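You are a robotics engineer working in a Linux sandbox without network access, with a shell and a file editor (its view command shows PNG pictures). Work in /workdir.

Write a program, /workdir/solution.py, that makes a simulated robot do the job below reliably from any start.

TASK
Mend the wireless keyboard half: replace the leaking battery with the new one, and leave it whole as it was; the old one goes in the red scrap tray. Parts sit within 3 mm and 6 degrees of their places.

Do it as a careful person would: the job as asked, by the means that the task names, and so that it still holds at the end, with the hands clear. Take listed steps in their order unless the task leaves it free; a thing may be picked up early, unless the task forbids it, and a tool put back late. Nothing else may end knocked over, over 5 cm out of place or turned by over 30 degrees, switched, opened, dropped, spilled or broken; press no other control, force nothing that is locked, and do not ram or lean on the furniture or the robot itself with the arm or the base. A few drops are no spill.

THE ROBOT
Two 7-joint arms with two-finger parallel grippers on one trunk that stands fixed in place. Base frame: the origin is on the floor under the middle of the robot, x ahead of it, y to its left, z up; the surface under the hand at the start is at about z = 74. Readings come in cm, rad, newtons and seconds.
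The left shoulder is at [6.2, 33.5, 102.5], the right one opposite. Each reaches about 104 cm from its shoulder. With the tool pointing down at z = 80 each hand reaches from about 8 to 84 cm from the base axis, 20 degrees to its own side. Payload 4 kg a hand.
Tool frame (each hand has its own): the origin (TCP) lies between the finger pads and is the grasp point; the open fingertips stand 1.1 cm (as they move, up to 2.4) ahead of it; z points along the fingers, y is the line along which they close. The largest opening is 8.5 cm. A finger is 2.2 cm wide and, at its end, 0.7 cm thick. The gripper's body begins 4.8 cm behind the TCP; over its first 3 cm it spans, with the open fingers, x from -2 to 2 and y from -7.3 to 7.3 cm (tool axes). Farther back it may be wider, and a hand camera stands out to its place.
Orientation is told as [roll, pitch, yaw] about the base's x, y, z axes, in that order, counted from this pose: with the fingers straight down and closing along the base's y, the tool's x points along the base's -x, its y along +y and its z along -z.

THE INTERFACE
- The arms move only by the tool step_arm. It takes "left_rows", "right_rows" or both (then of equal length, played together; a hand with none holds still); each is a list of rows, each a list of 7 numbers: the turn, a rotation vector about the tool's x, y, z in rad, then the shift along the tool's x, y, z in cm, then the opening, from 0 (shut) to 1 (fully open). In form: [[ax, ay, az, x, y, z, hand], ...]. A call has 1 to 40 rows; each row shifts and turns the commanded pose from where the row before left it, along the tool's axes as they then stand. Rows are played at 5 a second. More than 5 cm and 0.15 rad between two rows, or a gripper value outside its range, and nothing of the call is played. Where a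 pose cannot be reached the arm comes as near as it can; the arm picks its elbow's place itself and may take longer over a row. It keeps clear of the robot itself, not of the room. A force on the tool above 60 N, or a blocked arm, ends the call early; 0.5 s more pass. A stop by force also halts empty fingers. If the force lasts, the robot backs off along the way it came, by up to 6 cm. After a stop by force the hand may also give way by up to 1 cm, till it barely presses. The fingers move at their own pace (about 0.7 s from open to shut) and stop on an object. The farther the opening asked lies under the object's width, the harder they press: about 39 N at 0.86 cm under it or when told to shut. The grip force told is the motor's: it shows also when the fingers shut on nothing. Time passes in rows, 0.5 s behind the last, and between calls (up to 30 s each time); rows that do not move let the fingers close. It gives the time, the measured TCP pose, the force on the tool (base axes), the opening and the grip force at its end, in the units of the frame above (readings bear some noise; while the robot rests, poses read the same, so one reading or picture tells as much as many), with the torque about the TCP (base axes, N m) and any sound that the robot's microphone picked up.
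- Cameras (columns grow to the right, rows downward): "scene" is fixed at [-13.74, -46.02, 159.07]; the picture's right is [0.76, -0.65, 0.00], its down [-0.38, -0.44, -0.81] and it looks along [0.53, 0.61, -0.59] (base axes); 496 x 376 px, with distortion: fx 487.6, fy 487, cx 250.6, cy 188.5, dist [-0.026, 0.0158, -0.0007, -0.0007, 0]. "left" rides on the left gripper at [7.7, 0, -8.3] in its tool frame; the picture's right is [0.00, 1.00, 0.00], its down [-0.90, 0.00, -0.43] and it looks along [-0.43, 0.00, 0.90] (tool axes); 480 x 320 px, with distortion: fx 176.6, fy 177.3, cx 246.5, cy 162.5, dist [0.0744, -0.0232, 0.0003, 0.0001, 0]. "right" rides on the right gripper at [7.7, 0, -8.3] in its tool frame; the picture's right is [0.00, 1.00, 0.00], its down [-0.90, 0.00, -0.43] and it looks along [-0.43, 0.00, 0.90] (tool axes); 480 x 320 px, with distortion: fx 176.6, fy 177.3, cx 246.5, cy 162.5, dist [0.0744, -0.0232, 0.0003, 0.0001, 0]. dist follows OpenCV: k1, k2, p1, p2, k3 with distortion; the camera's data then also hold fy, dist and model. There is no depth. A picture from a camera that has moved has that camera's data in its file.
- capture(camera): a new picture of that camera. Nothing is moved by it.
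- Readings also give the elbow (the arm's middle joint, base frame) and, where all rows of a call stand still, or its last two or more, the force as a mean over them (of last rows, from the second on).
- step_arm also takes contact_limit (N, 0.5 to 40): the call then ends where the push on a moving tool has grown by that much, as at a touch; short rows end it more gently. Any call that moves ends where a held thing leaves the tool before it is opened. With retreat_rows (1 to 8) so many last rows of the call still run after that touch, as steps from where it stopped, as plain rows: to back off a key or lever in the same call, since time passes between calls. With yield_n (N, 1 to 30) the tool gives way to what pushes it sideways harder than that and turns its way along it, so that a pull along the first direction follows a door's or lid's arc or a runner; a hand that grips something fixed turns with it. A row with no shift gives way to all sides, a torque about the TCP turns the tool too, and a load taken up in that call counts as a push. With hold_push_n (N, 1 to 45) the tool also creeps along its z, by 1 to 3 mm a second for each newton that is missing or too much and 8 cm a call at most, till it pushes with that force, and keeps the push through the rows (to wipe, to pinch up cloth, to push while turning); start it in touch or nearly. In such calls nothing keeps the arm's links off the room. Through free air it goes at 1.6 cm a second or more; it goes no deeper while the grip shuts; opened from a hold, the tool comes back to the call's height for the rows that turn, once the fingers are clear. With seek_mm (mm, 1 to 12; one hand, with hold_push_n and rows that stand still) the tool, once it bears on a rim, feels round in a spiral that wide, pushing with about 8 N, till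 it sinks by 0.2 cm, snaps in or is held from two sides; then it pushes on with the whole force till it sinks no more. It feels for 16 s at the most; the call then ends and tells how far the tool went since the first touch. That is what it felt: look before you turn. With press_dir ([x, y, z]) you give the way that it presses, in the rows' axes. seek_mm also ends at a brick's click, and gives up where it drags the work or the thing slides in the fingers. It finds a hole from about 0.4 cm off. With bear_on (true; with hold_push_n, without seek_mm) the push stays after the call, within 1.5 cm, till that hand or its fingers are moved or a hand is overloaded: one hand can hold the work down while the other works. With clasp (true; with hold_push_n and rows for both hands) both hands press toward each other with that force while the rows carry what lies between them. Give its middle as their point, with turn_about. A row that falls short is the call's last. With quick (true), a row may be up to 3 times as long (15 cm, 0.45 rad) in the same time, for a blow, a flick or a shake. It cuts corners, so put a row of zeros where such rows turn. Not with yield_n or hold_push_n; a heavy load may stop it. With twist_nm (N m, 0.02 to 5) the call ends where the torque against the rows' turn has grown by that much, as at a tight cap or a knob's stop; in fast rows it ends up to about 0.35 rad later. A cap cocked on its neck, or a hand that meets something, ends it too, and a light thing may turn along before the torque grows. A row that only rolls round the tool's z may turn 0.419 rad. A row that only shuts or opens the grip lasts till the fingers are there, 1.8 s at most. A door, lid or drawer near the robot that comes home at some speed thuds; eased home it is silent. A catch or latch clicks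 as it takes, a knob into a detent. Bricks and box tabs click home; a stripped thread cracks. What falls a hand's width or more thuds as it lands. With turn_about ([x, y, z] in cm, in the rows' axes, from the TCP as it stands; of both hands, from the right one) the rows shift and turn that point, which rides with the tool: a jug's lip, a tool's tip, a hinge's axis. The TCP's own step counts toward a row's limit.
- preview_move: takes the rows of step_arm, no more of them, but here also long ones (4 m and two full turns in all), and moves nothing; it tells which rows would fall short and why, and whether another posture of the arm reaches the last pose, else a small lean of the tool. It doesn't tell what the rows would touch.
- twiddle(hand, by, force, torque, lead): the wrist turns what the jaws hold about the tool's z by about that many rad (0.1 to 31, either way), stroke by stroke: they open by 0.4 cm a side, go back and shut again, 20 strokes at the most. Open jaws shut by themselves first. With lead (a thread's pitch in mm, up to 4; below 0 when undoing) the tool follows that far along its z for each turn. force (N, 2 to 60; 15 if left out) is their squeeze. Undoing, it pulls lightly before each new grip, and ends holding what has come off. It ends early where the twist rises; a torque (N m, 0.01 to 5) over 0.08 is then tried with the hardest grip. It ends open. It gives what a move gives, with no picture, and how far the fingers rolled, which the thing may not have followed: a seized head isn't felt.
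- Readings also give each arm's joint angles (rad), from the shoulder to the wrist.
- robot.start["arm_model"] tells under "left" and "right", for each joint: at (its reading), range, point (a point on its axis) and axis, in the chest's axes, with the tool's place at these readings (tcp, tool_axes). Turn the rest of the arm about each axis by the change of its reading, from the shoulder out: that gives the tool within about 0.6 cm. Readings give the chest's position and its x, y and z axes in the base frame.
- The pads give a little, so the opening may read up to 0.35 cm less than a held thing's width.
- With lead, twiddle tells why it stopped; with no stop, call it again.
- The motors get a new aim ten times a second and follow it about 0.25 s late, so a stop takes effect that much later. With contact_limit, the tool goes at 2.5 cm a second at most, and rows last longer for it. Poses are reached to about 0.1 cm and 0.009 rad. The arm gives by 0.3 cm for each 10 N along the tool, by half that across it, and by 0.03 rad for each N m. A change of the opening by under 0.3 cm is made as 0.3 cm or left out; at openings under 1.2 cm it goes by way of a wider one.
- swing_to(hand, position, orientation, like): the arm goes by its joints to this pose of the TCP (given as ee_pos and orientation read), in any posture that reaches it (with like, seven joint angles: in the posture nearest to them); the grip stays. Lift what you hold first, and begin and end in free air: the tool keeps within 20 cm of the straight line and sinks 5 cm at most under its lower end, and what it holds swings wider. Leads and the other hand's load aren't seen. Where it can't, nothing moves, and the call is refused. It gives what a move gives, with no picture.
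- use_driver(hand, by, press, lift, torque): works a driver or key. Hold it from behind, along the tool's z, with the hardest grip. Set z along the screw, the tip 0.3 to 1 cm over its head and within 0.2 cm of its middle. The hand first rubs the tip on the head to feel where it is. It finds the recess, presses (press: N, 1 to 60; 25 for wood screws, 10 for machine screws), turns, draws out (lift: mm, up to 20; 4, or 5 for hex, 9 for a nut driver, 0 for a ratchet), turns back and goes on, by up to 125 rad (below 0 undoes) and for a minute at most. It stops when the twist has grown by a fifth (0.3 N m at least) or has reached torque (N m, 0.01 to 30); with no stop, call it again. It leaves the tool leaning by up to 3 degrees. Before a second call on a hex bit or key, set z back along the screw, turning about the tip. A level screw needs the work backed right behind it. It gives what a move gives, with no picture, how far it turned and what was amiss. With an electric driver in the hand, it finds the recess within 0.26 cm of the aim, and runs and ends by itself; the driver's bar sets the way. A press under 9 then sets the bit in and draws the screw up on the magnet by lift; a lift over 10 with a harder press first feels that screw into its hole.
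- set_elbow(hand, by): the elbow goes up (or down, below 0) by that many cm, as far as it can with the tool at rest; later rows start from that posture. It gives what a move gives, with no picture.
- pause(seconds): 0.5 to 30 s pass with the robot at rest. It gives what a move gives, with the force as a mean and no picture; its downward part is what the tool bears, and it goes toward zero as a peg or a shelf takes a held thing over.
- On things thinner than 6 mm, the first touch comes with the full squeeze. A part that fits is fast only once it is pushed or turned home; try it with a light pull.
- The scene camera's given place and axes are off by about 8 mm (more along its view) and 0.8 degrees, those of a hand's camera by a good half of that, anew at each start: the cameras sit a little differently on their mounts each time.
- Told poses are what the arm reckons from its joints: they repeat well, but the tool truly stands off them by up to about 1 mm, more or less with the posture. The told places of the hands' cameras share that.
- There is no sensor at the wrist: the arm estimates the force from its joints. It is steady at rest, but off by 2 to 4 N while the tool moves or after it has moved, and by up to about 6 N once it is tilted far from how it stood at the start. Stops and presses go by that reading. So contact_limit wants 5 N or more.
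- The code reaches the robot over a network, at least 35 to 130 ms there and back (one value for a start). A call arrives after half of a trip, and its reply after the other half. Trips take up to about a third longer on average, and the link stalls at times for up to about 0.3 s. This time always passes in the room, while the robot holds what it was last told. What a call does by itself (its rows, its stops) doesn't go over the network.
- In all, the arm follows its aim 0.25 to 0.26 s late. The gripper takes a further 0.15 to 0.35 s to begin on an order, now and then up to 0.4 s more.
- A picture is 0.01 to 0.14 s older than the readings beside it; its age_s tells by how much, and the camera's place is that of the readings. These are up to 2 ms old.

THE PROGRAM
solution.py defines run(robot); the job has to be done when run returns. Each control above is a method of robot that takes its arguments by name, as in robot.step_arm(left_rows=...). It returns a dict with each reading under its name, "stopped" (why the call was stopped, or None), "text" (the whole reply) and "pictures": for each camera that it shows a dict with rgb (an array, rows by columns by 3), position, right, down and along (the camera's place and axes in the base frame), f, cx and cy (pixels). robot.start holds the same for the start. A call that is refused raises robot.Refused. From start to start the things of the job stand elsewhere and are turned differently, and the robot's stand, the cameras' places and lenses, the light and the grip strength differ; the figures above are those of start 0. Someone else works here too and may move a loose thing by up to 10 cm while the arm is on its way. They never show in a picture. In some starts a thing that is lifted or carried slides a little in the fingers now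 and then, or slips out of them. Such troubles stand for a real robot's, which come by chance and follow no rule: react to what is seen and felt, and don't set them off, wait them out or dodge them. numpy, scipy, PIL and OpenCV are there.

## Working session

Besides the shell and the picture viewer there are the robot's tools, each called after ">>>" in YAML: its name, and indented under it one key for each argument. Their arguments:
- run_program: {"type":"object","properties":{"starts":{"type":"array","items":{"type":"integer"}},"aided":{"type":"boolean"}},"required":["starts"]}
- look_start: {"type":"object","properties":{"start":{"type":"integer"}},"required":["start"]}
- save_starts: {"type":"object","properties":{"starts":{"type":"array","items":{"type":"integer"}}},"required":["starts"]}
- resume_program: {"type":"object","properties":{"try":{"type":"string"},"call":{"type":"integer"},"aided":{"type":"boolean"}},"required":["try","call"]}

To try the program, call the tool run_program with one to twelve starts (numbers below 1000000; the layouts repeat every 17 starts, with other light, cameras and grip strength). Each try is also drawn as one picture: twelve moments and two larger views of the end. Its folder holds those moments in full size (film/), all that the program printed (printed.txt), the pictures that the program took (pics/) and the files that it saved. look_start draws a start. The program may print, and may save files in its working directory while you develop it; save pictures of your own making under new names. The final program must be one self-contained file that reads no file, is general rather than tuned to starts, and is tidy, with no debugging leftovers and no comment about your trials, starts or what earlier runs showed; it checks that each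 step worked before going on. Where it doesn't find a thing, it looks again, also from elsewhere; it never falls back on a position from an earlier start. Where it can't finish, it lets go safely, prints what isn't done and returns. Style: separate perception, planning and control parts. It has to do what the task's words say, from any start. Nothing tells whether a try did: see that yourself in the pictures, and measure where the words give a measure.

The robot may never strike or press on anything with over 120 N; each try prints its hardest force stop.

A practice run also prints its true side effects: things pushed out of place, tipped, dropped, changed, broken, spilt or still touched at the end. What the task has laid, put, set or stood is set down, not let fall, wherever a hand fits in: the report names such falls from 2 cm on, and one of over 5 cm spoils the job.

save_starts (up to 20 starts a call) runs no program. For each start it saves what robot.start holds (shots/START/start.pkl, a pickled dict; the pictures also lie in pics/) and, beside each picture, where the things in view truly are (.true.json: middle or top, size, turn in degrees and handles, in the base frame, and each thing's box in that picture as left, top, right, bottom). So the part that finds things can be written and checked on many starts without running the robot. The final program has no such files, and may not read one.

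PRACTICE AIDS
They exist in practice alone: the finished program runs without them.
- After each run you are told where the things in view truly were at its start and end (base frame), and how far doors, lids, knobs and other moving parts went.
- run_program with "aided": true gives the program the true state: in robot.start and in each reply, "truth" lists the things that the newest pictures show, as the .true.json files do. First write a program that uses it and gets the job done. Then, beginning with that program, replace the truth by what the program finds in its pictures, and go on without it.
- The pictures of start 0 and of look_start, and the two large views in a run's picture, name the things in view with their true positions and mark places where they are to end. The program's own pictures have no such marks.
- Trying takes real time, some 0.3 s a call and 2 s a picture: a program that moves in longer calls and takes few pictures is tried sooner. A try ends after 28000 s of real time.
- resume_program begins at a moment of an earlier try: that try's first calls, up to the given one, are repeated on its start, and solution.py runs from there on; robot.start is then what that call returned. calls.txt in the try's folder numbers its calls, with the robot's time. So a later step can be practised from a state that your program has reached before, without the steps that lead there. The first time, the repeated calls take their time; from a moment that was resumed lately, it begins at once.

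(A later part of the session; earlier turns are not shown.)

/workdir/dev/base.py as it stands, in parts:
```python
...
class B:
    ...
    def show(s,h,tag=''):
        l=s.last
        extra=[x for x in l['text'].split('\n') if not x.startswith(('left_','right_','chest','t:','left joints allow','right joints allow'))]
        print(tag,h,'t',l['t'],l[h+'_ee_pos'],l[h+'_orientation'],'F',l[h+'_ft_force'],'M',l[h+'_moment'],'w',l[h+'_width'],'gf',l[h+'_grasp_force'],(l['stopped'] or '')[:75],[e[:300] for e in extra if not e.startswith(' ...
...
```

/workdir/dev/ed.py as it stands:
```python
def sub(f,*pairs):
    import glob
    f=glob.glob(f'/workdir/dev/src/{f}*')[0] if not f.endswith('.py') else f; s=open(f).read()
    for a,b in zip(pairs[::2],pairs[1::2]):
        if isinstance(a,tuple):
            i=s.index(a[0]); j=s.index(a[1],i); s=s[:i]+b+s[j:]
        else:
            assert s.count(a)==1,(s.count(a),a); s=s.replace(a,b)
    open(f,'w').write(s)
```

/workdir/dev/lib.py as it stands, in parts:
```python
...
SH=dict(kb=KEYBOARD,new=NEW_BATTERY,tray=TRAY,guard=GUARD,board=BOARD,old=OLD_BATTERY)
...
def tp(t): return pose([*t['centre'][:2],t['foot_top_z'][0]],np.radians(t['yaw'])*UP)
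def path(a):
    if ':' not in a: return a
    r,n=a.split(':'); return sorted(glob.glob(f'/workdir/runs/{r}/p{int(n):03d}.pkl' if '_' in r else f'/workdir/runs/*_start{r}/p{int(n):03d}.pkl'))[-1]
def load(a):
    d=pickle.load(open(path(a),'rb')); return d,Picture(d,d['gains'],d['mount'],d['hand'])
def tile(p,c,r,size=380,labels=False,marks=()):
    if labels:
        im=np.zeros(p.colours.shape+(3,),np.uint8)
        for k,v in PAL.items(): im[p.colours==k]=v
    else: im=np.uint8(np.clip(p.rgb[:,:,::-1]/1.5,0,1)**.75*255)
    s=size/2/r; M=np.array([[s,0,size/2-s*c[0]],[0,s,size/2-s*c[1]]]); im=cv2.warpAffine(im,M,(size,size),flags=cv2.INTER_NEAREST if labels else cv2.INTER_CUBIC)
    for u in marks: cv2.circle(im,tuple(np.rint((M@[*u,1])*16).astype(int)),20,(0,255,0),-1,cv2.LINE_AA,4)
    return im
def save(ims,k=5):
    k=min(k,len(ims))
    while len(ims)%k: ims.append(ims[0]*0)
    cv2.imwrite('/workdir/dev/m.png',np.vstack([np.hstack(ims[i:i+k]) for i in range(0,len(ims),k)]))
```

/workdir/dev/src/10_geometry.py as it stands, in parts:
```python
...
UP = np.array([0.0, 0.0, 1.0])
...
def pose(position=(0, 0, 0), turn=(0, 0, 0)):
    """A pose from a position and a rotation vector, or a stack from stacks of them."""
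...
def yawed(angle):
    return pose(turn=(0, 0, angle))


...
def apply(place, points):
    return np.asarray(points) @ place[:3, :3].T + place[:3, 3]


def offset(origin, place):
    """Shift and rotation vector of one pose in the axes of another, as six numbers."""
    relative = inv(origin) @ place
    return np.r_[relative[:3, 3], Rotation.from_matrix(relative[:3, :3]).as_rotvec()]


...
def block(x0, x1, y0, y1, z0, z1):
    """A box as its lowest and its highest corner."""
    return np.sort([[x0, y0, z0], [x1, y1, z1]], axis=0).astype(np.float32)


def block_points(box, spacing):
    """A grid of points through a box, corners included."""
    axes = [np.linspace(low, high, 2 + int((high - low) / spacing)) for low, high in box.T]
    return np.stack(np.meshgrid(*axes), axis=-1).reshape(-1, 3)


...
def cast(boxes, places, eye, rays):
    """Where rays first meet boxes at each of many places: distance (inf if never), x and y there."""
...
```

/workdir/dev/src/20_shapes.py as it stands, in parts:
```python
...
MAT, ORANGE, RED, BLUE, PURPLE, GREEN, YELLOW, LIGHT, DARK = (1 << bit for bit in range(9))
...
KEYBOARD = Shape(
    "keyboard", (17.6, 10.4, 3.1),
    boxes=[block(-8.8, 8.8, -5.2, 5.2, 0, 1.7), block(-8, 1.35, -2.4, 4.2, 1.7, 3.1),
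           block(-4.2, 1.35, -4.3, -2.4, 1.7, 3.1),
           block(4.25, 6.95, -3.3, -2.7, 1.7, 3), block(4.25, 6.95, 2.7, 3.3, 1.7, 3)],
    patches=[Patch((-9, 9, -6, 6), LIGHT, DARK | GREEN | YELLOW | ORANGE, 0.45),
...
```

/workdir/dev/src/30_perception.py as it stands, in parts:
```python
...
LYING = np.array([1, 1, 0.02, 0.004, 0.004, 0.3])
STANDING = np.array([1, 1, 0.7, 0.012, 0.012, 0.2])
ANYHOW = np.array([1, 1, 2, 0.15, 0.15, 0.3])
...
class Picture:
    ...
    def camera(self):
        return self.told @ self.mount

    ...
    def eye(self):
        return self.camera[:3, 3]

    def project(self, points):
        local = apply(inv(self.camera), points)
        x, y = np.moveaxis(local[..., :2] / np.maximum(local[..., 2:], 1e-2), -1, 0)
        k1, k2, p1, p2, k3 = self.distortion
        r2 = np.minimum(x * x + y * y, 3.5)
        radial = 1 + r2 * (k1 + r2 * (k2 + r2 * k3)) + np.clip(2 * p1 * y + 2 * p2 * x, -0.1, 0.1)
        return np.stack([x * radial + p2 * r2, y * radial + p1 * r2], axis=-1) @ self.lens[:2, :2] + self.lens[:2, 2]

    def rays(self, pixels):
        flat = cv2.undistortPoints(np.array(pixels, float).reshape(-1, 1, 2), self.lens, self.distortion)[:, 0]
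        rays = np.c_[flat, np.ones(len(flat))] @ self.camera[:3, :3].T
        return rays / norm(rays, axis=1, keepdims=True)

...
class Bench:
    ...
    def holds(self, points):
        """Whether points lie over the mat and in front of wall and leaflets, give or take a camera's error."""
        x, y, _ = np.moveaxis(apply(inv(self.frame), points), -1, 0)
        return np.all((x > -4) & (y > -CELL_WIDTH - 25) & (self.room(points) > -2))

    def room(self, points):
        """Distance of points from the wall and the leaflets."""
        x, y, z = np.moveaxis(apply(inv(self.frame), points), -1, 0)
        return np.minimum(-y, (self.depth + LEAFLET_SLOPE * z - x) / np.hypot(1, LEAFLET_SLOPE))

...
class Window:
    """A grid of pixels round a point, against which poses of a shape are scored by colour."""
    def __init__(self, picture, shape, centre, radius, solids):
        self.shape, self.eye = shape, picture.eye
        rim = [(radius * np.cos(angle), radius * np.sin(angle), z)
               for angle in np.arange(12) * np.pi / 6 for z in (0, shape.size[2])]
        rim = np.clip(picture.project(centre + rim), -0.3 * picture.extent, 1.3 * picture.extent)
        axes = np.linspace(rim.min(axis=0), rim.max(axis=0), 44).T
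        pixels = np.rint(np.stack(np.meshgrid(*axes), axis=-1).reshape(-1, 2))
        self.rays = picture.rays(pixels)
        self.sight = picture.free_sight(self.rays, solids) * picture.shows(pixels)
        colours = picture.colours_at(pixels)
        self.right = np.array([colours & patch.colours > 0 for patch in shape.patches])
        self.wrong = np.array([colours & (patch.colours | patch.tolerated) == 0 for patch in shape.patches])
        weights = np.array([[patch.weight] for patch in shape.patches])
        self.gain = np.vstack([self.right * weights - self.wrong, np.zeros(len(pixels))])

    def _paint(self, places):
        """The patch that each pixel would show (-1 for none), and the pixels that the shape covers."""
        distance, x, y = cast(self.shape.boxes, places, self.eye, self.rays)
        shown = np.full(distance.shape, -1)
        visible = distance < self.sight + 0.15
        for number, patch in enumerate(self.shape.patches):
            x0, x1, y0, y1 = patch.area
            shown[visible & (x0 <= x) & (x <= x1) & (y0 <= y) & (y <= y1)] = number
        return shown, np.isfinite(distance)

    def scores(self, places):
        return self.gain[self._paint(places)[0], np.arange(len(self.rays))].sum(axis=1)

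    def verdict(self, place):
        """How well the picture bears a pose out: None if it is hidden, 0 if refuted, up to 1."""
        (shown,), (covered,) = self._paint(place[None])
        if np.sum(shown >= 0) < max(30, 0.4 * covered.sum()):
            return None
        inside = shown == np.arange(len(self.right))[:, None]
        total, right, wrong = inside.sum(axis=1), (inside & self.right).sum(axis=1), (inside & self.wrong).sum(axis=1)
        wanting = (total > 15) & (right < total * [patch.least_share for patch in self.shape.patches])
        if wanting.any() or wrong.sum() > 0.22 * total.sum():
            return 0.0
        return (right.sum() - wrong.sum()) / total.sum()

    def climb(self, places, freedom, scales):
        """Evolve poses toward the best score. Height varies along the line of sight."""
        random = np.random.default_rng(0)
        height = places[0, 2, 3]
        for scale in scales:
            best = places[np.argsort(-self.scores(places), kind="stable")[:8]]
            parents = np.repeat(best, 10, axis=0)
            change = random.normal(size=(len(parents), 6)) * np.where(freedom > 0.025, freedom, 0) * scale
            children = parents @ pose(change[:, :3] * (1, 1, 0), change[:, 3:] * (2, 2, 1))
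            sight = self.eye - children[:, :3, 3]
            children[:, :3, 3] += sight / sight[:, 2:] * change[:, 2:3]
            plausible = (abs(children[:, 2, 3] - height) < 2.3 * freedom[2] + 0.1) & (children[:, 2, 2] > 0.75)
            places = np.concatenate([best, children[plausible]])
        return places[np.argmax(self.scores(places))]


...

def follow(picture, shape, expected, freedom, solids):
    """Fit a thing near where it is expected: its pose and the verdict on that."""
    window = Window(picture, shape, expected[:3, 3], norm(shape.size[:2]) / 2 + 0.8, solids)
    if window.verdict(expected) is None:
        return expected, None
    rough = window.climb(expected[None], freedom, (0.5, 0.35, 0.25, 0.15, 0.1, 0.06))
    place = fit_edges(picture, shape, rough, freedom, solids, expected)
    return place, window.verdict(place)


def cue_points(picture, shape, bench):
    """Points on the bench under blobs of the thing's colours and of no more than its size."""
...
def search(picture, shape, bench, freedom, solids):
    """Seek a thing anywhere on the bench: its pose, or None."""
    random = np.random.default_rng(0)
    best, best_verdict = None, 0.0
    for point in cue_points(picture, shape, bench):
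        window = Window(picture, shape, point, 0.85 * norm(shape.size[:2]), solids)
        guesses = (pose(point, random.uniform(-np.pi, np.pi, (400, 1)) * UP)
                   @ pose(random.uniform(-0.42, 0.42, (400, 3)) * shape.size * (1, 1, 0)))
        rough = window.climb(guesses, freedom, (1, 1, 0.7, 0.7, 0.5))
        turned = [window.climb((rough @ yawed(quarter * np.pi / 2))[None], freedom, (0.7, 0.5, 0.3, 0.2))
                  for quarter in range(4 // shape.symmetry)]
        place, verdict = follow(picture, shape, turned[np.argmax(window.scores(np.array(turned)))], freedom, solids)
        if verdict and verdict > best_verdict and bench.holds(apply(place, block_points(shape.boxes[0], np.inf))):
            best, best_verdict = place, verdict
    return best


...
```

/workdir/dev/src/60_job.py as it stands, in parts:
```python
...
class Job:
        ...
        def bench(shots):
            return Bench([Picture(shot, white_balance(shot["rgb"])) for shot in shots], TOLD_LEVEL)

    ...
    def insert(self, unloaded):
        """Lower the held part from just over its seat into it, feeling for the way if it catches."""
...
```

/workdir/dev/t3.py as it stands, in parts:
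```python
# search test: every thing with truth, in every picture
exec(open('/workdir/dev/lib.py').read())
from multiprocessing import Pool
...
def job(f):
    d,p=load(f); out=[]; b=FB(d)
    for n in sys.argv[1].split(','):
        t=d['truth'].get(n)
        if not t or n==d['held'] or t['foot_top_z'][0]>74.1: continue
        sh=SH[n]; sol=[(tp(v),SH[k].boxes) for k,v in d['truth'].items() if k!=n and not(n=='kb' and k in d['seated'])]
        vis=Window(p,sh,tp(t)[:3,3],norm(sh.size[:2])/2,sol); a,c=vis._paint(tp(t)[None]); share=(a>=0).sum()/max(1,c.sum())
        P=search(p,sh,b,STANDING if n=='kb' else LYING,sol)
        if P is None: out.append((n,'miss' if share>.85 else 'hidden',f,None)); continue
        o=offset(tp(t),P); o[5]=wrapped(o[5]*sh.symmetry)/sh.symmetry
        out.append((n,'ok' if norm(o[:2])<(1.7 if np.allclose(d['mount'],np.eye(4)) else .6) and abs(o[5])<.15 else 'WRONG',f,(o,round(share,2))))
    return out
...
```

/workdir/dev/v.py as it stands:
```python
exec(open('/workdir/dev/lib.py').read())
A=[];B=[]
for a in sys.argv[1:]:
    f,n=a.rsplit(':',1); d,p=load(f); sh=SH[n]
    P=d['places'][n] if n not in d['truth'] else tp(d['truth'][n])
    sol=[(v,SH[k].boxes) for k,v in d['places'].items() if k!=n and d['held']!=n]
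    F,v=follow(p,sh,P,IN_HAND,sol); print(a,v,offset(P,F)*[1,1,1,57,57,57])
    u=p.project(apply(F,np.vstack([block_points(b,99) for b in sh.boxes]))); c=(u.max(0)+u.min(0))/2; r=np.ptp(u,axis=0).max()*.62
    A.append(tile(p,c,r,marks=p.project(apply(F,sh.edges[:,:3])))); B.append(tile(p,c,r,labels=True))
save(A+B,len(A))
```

```bash
cd /workdir/dev && export OMP_NUM_THREADS=1 OPENBLAS_NUM_THREADS=1 && cat > /tmp/e.py <<'E'
import sys; sys.path.insert(0,'/workdir/dev')
from ed import sub
sub('30',
('    def _paint(self','    def climb'),'''    def _paint(self, places):
        """The patch that each pixel's ray would meet (-1 for none), and whether nothing hides it."""
        distance, x, y = cast(self.shape.boxes, places, self.eye, self.rays)
        met = np.full(distance.shape, -1)
        for number, patch in enumerate(self.shape.patches):
            x0, x1, y0, y1 = patch.area
            met[(x0 <= x) & (x <= x1) & (y0 <= y) & (y <= y1) & np.isfinite(distance)] = number
        return met, distance < self.sight + 0.15

    def scores(self, places):
        met, visible = self._paint(places)
        return (self.gain[met, np.arange(len(self.rays))] * visible).sum(axis=1)

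    def verdict(self, place, whole=False):
        """How well the picture bears a pose out: None if it is hidden, 0 if refuted, up to 1.

        With whole, a fair share of every patch has to be in sight.
        """
        (met,), (visible,) = self._paint(place[None])
        covered = met == np.arange(len(self.right))[:, None]
        full, shown, right, wrong = ((covered & mask).sum(axis=1)
                                     for mask in (True, visible, visible & self.right, visible & self.wrong))
        if shown.sum() < max(30, 0.4 * full.sum()) or whole and np.any(shown < 0.45 * full):
            return None
        wanting = (shown > 15) & (right < shown * [patch.least_share for patch in self.shape.patches])
        if wanting.any() or wrong.sum() > 0.22 * shown.sum():
            return 0.0
        return (right.sum() - wrong.sum()) / shown.sum()

''',
'''        self.gain = np.vstack([self.right * weights - self.wrong, np.zeros(len(pixels))])
''','''        self.gain = self.right * weights - self.wrong
''',
'def follow(picture, shape, expected, freedom, solids):','def follow(picture, shape, expected, freedom, solids, whole=False):',
'return place, window.verdict(place)','return place, window.verdict(place, whole)',
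'''        place, verdict = follow(picture, shape, turned[np.argmax(window.scores(np.array(turned)))], freedom, solids)
''','''        rough = turned[np.argmax(window.scores(np.array(turned)))]
        place, verdict = follow(picture, shape, rough, freedom, solids, whole=True)
''')
sub('t3.py',"a,c=vis._paint(tp(t)[None]); share=(a>=0).sum()/max(1,c.sum())","a,c=vis._paint(tp(t)[None]); share=((a>=0)&c).sum()/max(1,(a>=0).sum())")
E
python3 /tmp/e.py; cd ..; time python3 dev/t3.py kb,new,tray 1 '013*' '014*'
```

```text
[(('kb', 'hidden'), 26), (('kb', 'miss'), 13), (('kb', 'ok'), 63), (('new', 'hidden'), 52), (('new', 'miss'), 2), (('new', 'ok'), 47), (('tray', 'hidden'), 50), (('tray', 'ok'), 52)]
kb miss 013_start0/p022.pkl None
kb miss 013_start0/p024.pkl None
kb miss 013_start1/p023.pkl None
kb miss 013_start10/p040.pkl None
kb miss 013_start10/p041.pkl None
kb miss 013_start10/p049.pkl None
kb miss 013_start10/p057.pkl None
kb miss 013_start11/p025.pkl None
new miss 013_start11/p025.pkl None
kb miss 013_start11/p027.pkl None
new miss 013_start11/p031.pkl None
kb miss 013_start2/p024.pkl None
kb miss 013_start2/p026.pkl None
kb miss 013_start41/p028.pkl None
kb miss 013_start41/p030.pkl None
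real	2m27.550s
user	4m25.705s
sys	0m20.267s
```

```bash
cd /workdir/dev && export OMP_NUM_THREADS=1 OPENBLAS_NUM_THREADS=1 && cat > /tmp/e.py <<'E'
import sys; sys.path.insert(0,'/workdir/dev')
from ed import sub
sub('30','np.any(shown < 0.45 * full)','np.any(shown[:2] < 0.45 * full[:2])',
'With whole, a fair share of every patch has to be in sight.',"With whole, a fair share of the thing's body and of its mark has to be in sight.")
sub('20','    patches: list\n','    patches: list            # the body, then the mark that tells it from other things, then details\n')
E
python3 /tmp/e.py; cat > /tmp/a.py <<'E'
exec(open('/workdir/dev/lib.py').read())
class FB(Bench):
    def __init__(s,d): s.level=d['level']; s.frame=d['frame']; s.depth=d['depth']
for a in ['013_start10:40','013_start10:41','013_start10:49','013_start10:57','013_start11:31']:
    d,p=load(a); b=FB(d); T=tp(d['truth']['kb']); print(a,b.depth,b.level,b.holds(apply(T,block_points(KEYBOARD.boxes[0],99))),b.room(apply(T,block_points(KEYBOARD.boxes[0],99))).min())
    print([apply(inv(T),x)[:2] for x in cue_points(p,KEYBOARD,b)]); F,v=follow(p,KEYBOARD,T,STANDING,[]); print(offset(T,F),v)
E
python3 /tmp/a.py
```

```text
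013_start10:40 28.400000000000027 74.0 True 11.252986718154423
[array([-3.66, -0.4 ]), array([  9.86, -12.99]), array([-1.48, -2.97]), array([14.75,  9.42]), array([34.47,  6.56]), array([22.96, 19.5 ])]
[ 0.29 -0.02 -0.71 -0.   -0.01 -0.  ] 0.8378870673952641
013_start10:41 28.400000000000027 74.0 True 11.252986718154423
[array([-3.67, -0.4 ]), array([-1.5 , -2.97]), array([14.7 ,  9.37]), array([34.44,  6.52]), array([22.95, 19.48]), array([17.57,  3.7 ])]
[ 0.29 -0.02 -0.71 -0.   -0.01 -0.  ] 0.8375912408759124
013_start10:49 28.400000000000027 74.0 True 11.252986718154423
[array([ -1.97, -11.15]), array([-0.18,  1.22]), array([-1.06, -2.99])]
[ 0.45  0.18  0.04 -0.   -0.04  0.  ] 0.6271186440677966
013_start10:57 28.400000000000027 74.0 True 11.252986718154423
[array([-1.09,  1.28]), array([ 26.68, -15.05]), array([40.42,  7.66]), array([28.69, -1.44]), array([40.64, 15.68]), array([-2.43, -3.08])]
[ 0.07 -0.32 -0.62 -0.01 -0.    0.  ] 0.7386759581881533
013_start11:31 26.800000000000026 73.99774702980213 True 1.178768250040553
[array([-2.11,  2.19]), array([0.36, 9.62]), array([  5.59, -16.56]), array([-22.57, -17.72]), array([ 27.64, -12.05]), array([-2.29, -3.41])]
[-0.13 -0.13 -0.08  0.    0.02  0.  ] 0.7328094302554028
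```

```bash
cd /workdir/dev && export OMP_NUM_THREADS=1 OPENBLAS_NUM_THREADS=1 && cat > /tmp/e.py <<'E'
import sys; sys.path.insert(0,'/workdir/dev')
from ed import sub
sub('20','# colours at which a search for it begins','# numbers of the patches at whose colours a search for it begins',
'cues=(GREEN, LIGHT)','cues=(1, 0)','cues=(ORANGE,)','cues=(0,)','cues=(PURPLE,)','cues=(1, 0)','cues=(BLUE,)','cues=(0,)',
'cues=(YELLOW | ORANGE, RED)','cues=(2, 1)','cues=(RED,)','cues=(0,)')
sub('30',('def cue_points','def calibrate'),'''def cue_points(picture, shape, colours, bench):
    """Points on the bench under the largest blobs of these colours that could belong to the thing."""
    found = []
    mask = cv2.morphologyEx(np.uint8(picture.colours & colours > 0), cv2.MORPH_OPEN, np.ones((2, 2)))
    _, _, stats, centres = cv2.connectedComponentsWithStats(mask)
    for blob in np.flatnonzero(stats[1:, cv2.CC_STAT_AREA] >= 10) + 1:
        ray = picture.rays(centres[blob])[0]
        distance = (bench.level + 0.8 * shape.size[2] - picture.eye[2]) / min(ray[2], -0.05)
        point = np.r_[(picture.eye + distance * ray)[:2], bench.level]
        area = stats[blob, cv2.CC_STAT_AREA] * (distance / picture.lens[0, 0]) ** 2 * (ray @ picture.camera[:3, 2]) ** 3
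        if bench.holds(point) and 0.005 < area / (shape.size[0] * shape.size[1]) < 2.5:
            found.append((area, point))
    return [point for _, point in sorted(found, key=lambda entry: -entry[0])[:5]]


def search(picture, shape, bench, freedom, solids):
    """Seek a thing anywhere on the bench: its pose, or None."""
    random = np.random.default_rng(0)
    half = np.array(shape.size) / 2
    best, best_verdict = None, 0.0
    for patch in (shape.patches[number] for number in shape.cues):
        low, high = np.clip(block(*patch.area, 0, 0), -half, half)
        for point in cue_points(picture, shape, patch.colours, bench):
            window = Window(picture, shape, point, 1.7 * norm(half[:2]), solids)
            guesses = (pose(point, random.uniform(-np.pi, np.pi, (400, 1)) * UP)
                       @ pose(-low - random.uniform(0.15, 0.85, (400, 3)) * (high - low)))
            rough = window.climb(guesses, freedom, (1, 1, 0.7, 0.7, 0.5))
            turned = [window.climb((rough @ yawed(quarter * np.pi / 2))[None], freedom, (0.7, 0.5, 0.3, 0.2))
                      for quarter in range(4 // shape.symmetry)]
            rough = turned[np.argmax(window.scores(np.array(turned)))]
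            place, verdict = follow(picture, shape, rough, freedom, solids, whole=True)
            if verdict and verdict > best_verdict and bench.holds(apply(place, block_points(shape.boxes[0], np.inf))):
                best, best_verdict = place, verdict
    return best


''')
E
python3 /tmp/e.py; cd ..; time python3 dev/t3.py kb,new,guard,board 1 '013*' '014*'
```

```text
[(('board', 'hidden'), 6), (('board', 'ok'), 3), (('guard', 'WRONG'), 1), (('guard', 'hidden'), 5), (('guard', 'ok'), 8), (('kb', 'hidden'), 20), (('kb', 'miss'), 13), (('kb', 'ok'), 69), (('new', 'hidden'), 51), (('new', 'miss'), 2), (('new', 'ok'), 48)]
kb miss 013_start0/p022.pkl None
kb miss 013_start0/p024.pkl None
kb miss 013_start1/p021.pkl None
kb miss 013_start1/p023.pkl None
kb miss 013_start10/p040.pkl None
kb miss 013_start10/p041.pkl None
kb miss 013_start10/p057.pkl None
kb miss 013_start11/p025.pkl None
new miss 013_start11/p025.pkl None
kb miss 013_start11/p027.pkl None
new miss 013_start11/p031.pkl None
kb miss 013_start2/p024.pkl None
kb miss 013_start2/p026.pkl None
kb miss 013_start41/p028.pkl None
kb miss 013_start41/p030.pkl None
guard WRONG 014_start5/p059.pkl (array([ 0.07,  2.19,  0.1 , -0.  , -0.  ,  0.  ]), np.float64(0.77))
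real	2m10.231s
user	3m54.510s
sys	0m17.158s
```

```bash
cd /workdir/dev && export OMP_NUM_THREADS=1 OPENBLAS_NUM_THREADS=1 && cat > dbg.py <<'E'
exec(open('/workdir/dev/lib.py').read())
class FB(Bench):
    def __init__(s,d): s.level=d['level']; s.frame=d['frame']; s.depth=d['depth']
_f=follow
def follow(p,sh,e,fr,sol,whole=False):
    r=_f(p,sh,e,fr,sol,whole)
    if norm(offset(T,e)[:2])<8:
        w=Window(p,sh,e[:3,3],norm(sh.size[:2])/2+.8,sol); (m,),(v,)=w._paint(r[0][None]); c=m==np.arange(len(w.right))[:,None]
        print('  ',offset(T,e),offset(T,r[0]),r[1],[(c&k).sum(1).tolist() for k in(True,v,v&w.right,v&w.wrong)])
    return r
A=[];B=[]
for a in sys.argv[1:]:
    f,n=a.rsplit(':',1); d,p=load(f); sh=SH[n]; b=FB(d); T=tp(d['truth'][n]); print(a,d['held'])
    sol=[(tp(v),SH[k].boxes) for k,v in d['truth'].items() if k!=n and not(n=='kb' and k in d['seated'])]
    search(p,sh,b,STANDING if n=='kb' else LYING if T[2,3]<74.1 else ANYHOW,sol)
    u=p.project(apply(T,np.vstack([block_points(b,99) for b in sh.boxes]))); c=(u.max(0)+u.min(0))/2; r=np.ptp(u,axis=0).max()*.62
    A.append(tile(p,c,r,300)); B.append(tile(p,c,r,300,labels=True))
save(A+B,len(A))
E
python3 dbg.py 013_start0:22:kb 013_start10:40:kb 013_start41:28:kb 013_start11:25:new 014_start5:59:guard
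```

```text
013_start0:22:kb -
   [ 0.32 -0.04 -0.19  0.    0.   -0.06] [-0.08 -0.03  0.02  0.    0.   -0.01] None [[493, 31, 78], [480, 9, 78], [366, 3, 78], [11, 0, 0]]
   [ 0.11 -0.04  0.05  0.    0.   -0.01] [-0.07 -0.03 -0.07  0.01  0.02 -0.01] None [[470, 27, 81], [463, 7, 81], [345, 4, 81], [11, 0, 0]]
   [ 0.14 -2.7   0.99  0.    0.    0.21] [ 0.94 -0.54  1.26 -0.02 -0.03  0.13] None [[588, 40, 108], [527, 11, 108], [350, 0, 102], [55, 0, 0]]
   [-0.25  0.31  0.65  0.    0.   -0.07] [-0.08 -0.03  0.02  0.    0.   -0.01] None [[422, 20, 68], [412, 5, 68], [316, 3, 68], [7, 0, 0]]
013_start10:40:kb -
   [-3.45 -5.57  2.75 -0.   -0.   -1.64] [-2.74 -5.47  3.51 -0.   -0.   -1.57] 0.0 [[411, 53, 97], [410, 53, 97], [262, 0, 81], [49, 0, 0]]
   [-3.07 -5.35  2.51 -0.   -0.   -1.63] [-2.77 -5.36  3.24 -0.   -0.   -1.57] 0.0 [[411, 54, 94], [411, 54, 94], [259, 1, 80], [48, 0, 0]]
013_start41:28:kb -
   [ 0.21  0.22 -0.18  0.    0.    0.05] [ 0.06  0.02 -0.11  0.    0.01  0.03] None [[461, 21, 76], [443, 4, 76], [329, 4, 76], [11, 0, 0]]
   [ 0.15  0.09 -0.41  0.    0.   -0.  ] [ 0.06  0.02 -0.11  0.    0.01  0.03] None [[471, 22, 86], [454, 4, 86], [336, 4, 86], [11, 0, 0]]
   [-0.01  0.03  0.16  0.    0.    0.04] [ 0.06  0.02 -0.11  0.    0.01  0.03] None [[461, 29, 70], [441, 6, 70], [329, 4, 70], [12, 1, 0]]
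   [ 2.02 -2.11 -0.22  0.    0.   -0.1 ] [ 0.37 -0.83 -0.35 -0.01  0.02 -0.08] None [[546, 36, 89], [517, 1, 89], [352, 1, 89], [9, 0, 0]]
013_start11:25:new -
   [ 0.13  0.2  -0.    0.    0.    0.01] [ 0.03  0.19 -0.    0.   -0.    0.01] None [[440, 73, 63], [403, 29, 63], [364, 19, 63], [39, 0, 0]]
014_start5:59:guard old
   [0.17 0.35 0.1  0.   0.   0.02] [ 0.07  0.09  0.1  -0.   -0.    0.  ] 0.8550185873605948 [[707], [538], [499], [39]]
   [0.01 3.07 0.1  0.   0.   0.12] [ 0.07  2.19  0.1  -0.   -0.    0.  ] 0.9536082474226805 [[733], [388], [379], [9]]
```

View /workdir/dev/m.png

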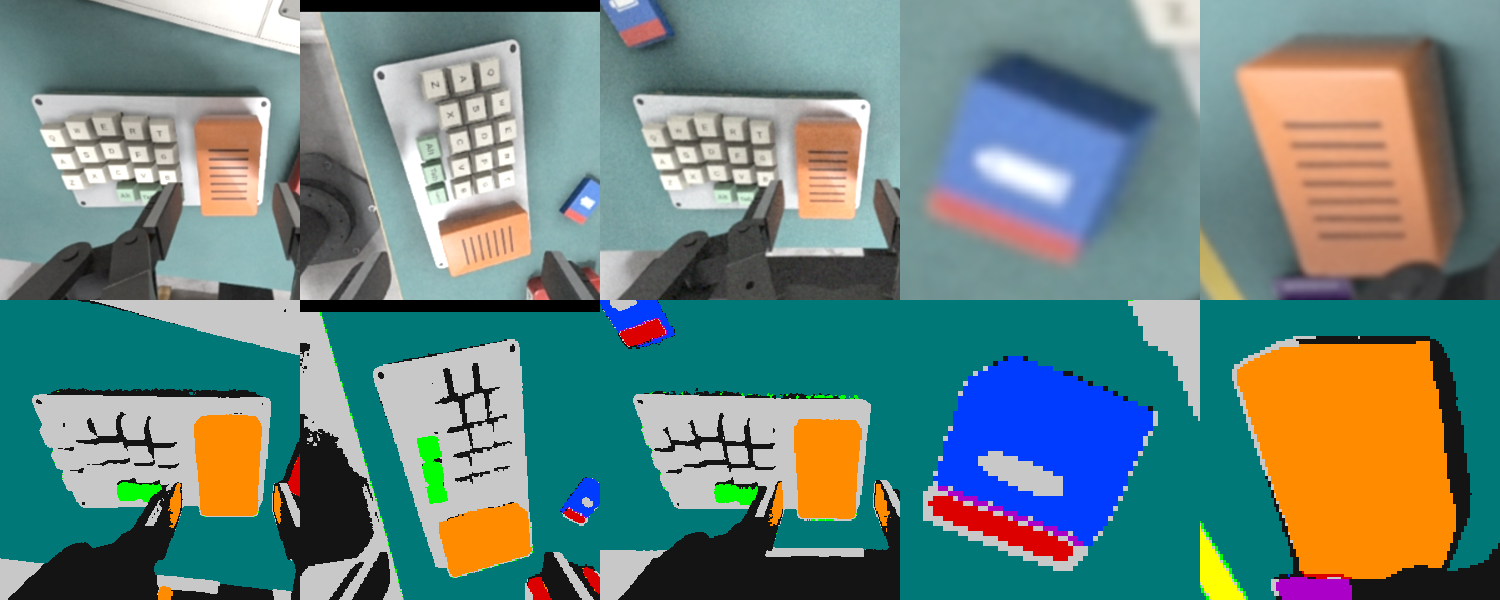

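```bash
cd /workdir/dev && export OMP_NUM_THREADS=1 OPENBLAS_NUM_THREADS=1 && cat > /tmp/e.py <<'E'
import sys; sys.path.insert(0,'/workdir/dev')
from ed import sub
sub('30',
('        With whole, a fair','    def climb'),'''        With whole, both the thing's body and its mark have to show.
        """
        (met,), (visible,) = self._paint(place[None])
        covered = met == np.arange(len(self.right))[:, None]
        full, shown, right, wrong = ((covered & mask).sum(axis=1)
                                     for mask in (True, visible, visible & self.right, visible & self.wrong))
        least = np.array([patch.least_share for patch in self.shape.patches])
        if shown.sum() < max(30, 0.4 * full.sum()) or whole and np.any((right < 0.5 * least * full)[:2]):
            return None
        if np.any((shown > 15) & (right < least * shown)) or wrong.sum() > 0.22 * shown.sum():
            return 0.0
        return (right.sum() - wrong.sum()) / full.sum()

''',
'rough = window.climb(guesses, freedom, (1, 1, 0.7, 0.7, 0.5))','rough = window.climb(guesses, LYING, (1, 1, 0.7, 0.7, 0.5))',
'rough = turned[np.argmax(window.scores(np.array(turned)))]','rough = max(turned, key=lambda place: (bool(window.verdict(place)), window.scores(place[None])[0]))')
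E
python3 /tmp/e.py; cd ..; time python3 dev/t3.py kb,new,guard,board 1 '013*' '014*'
```

```text
[(('board', 'hidden'), 6), (('board', 'ok'), 3), (('guard', 'hidden'), 5), (('guard', 'ok'), 9), (('kb', 'hidden'), 10), (('kb', 'miss'), 3), (('kb', 'ok'), 89), (('new', 'hidden'), 48), (('new', 'ok'), 53)]
kb miss 013_start10/p040.pkl None
kb miss 013_start10/p057.pkl None
kb miss 013_start41/p030.pkl None
real	2m1.941s
user	3m43.372s
sys	0m16.630s
```

```bash
cd /workdir/dev && export OMP_NUM_THREADS=1 OPENBLAS_NUM_THREADS=1 && python3 dbg.py 013_start10:40:kb 013_start10:57:kb 013_start41:30:kb
```

```text
013_start10:40:kb -
   [-3.97 -6.19  1.28 -0.   -0.   -1.75] [-3.41 -5.49  1.73 -0.    0.01 -1.64] None [[400, 51, 92], [400, 51, 92], [261, 0, 70], [49, 0, 0]]
   [-3.55 -5.97  1.42 -0.   -0.   -1.7 ] [-2.95 -4.79  1.97 -0.01  0.   -1.57] None [[382, 47, 86], [382, 47, 86], [251, 0, 79], [51, 0, 0]]
013_start10:57:kb -
   [ 0.49 -0.37 -0.01  0.    0.    0.05] [ 0.07 -0.32 -0.62 -0.01 -0.    0.  ] None [[542, 39, 85], [508, 2, 85], [363, 0, 85], [7, 0, 0]]
   [ 0.38 -0.36  0.3   0.    0.    0.05] [ 0.07 -0.32 -0.62 -0.01 -0.    0.  ] None [[530, 39, 83], [490, 1, 83], [347, 0, 83], [11, 0, 0]]
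013_start41:30:kb -
   [ 0.48  0.   -0.1   0.    0.    0.05] [ 0.04  0.03 -0.12  0.    0.01  0.03] None [[461, 31, 76], [436, 0, 76], [304, 0, 76], [18, 0, 0]]
   [-0.22 -0.07 -0.52  0.    0.   -0.  ] [ 0.04  0.03 -0.12  0.    0.01  0.03] None [[475, 32, 83], [444, 0, 83], [326, 0, 83], [15, 0, 0]]
   [ 0.23 -0.14 -0.17  0.    0.    0.03] [ 0.04  0.03 -0.12  0.    0.01  0.03] None [[469, 31, 83], [440, 0, 83], [325, 0, 83], [17, 0, 0]]
   [ 0.01  0.02 -0.02  0.    0.    0.01] [ 0.04  0.03 -0.12  0.    0.01  0.03] None [[455, 31, 76], [430, 0, 76], [300, 0, 76], [23, 0, 0]]
```

```bash
cd /workdir/dev && export OMP_NUM_THREADS=1 OPENBLAS_NUM_THREADS=1 && python3 v.py 014_start5:78:new 014_start5:62:old 014_start5:43:board 014_start5:74:new
```

```text
014_start5:78:new 0.0 [ 0.88  0.    0.4   0.3  -0.97  0.75]
014_start5:62:old 0.7130801687763713 [-0.03  0.77 -0.55 -1.99  0.13 -0.19]
014_start5:43:board 0.8532110091743119 [ 0.02  0.13  0.25 -0.23  0.67  0.42]
014_start5:74:new 0.7876923076923077 [-0.11  0.02  0.07 -0.5   0.26 -0.31]
```

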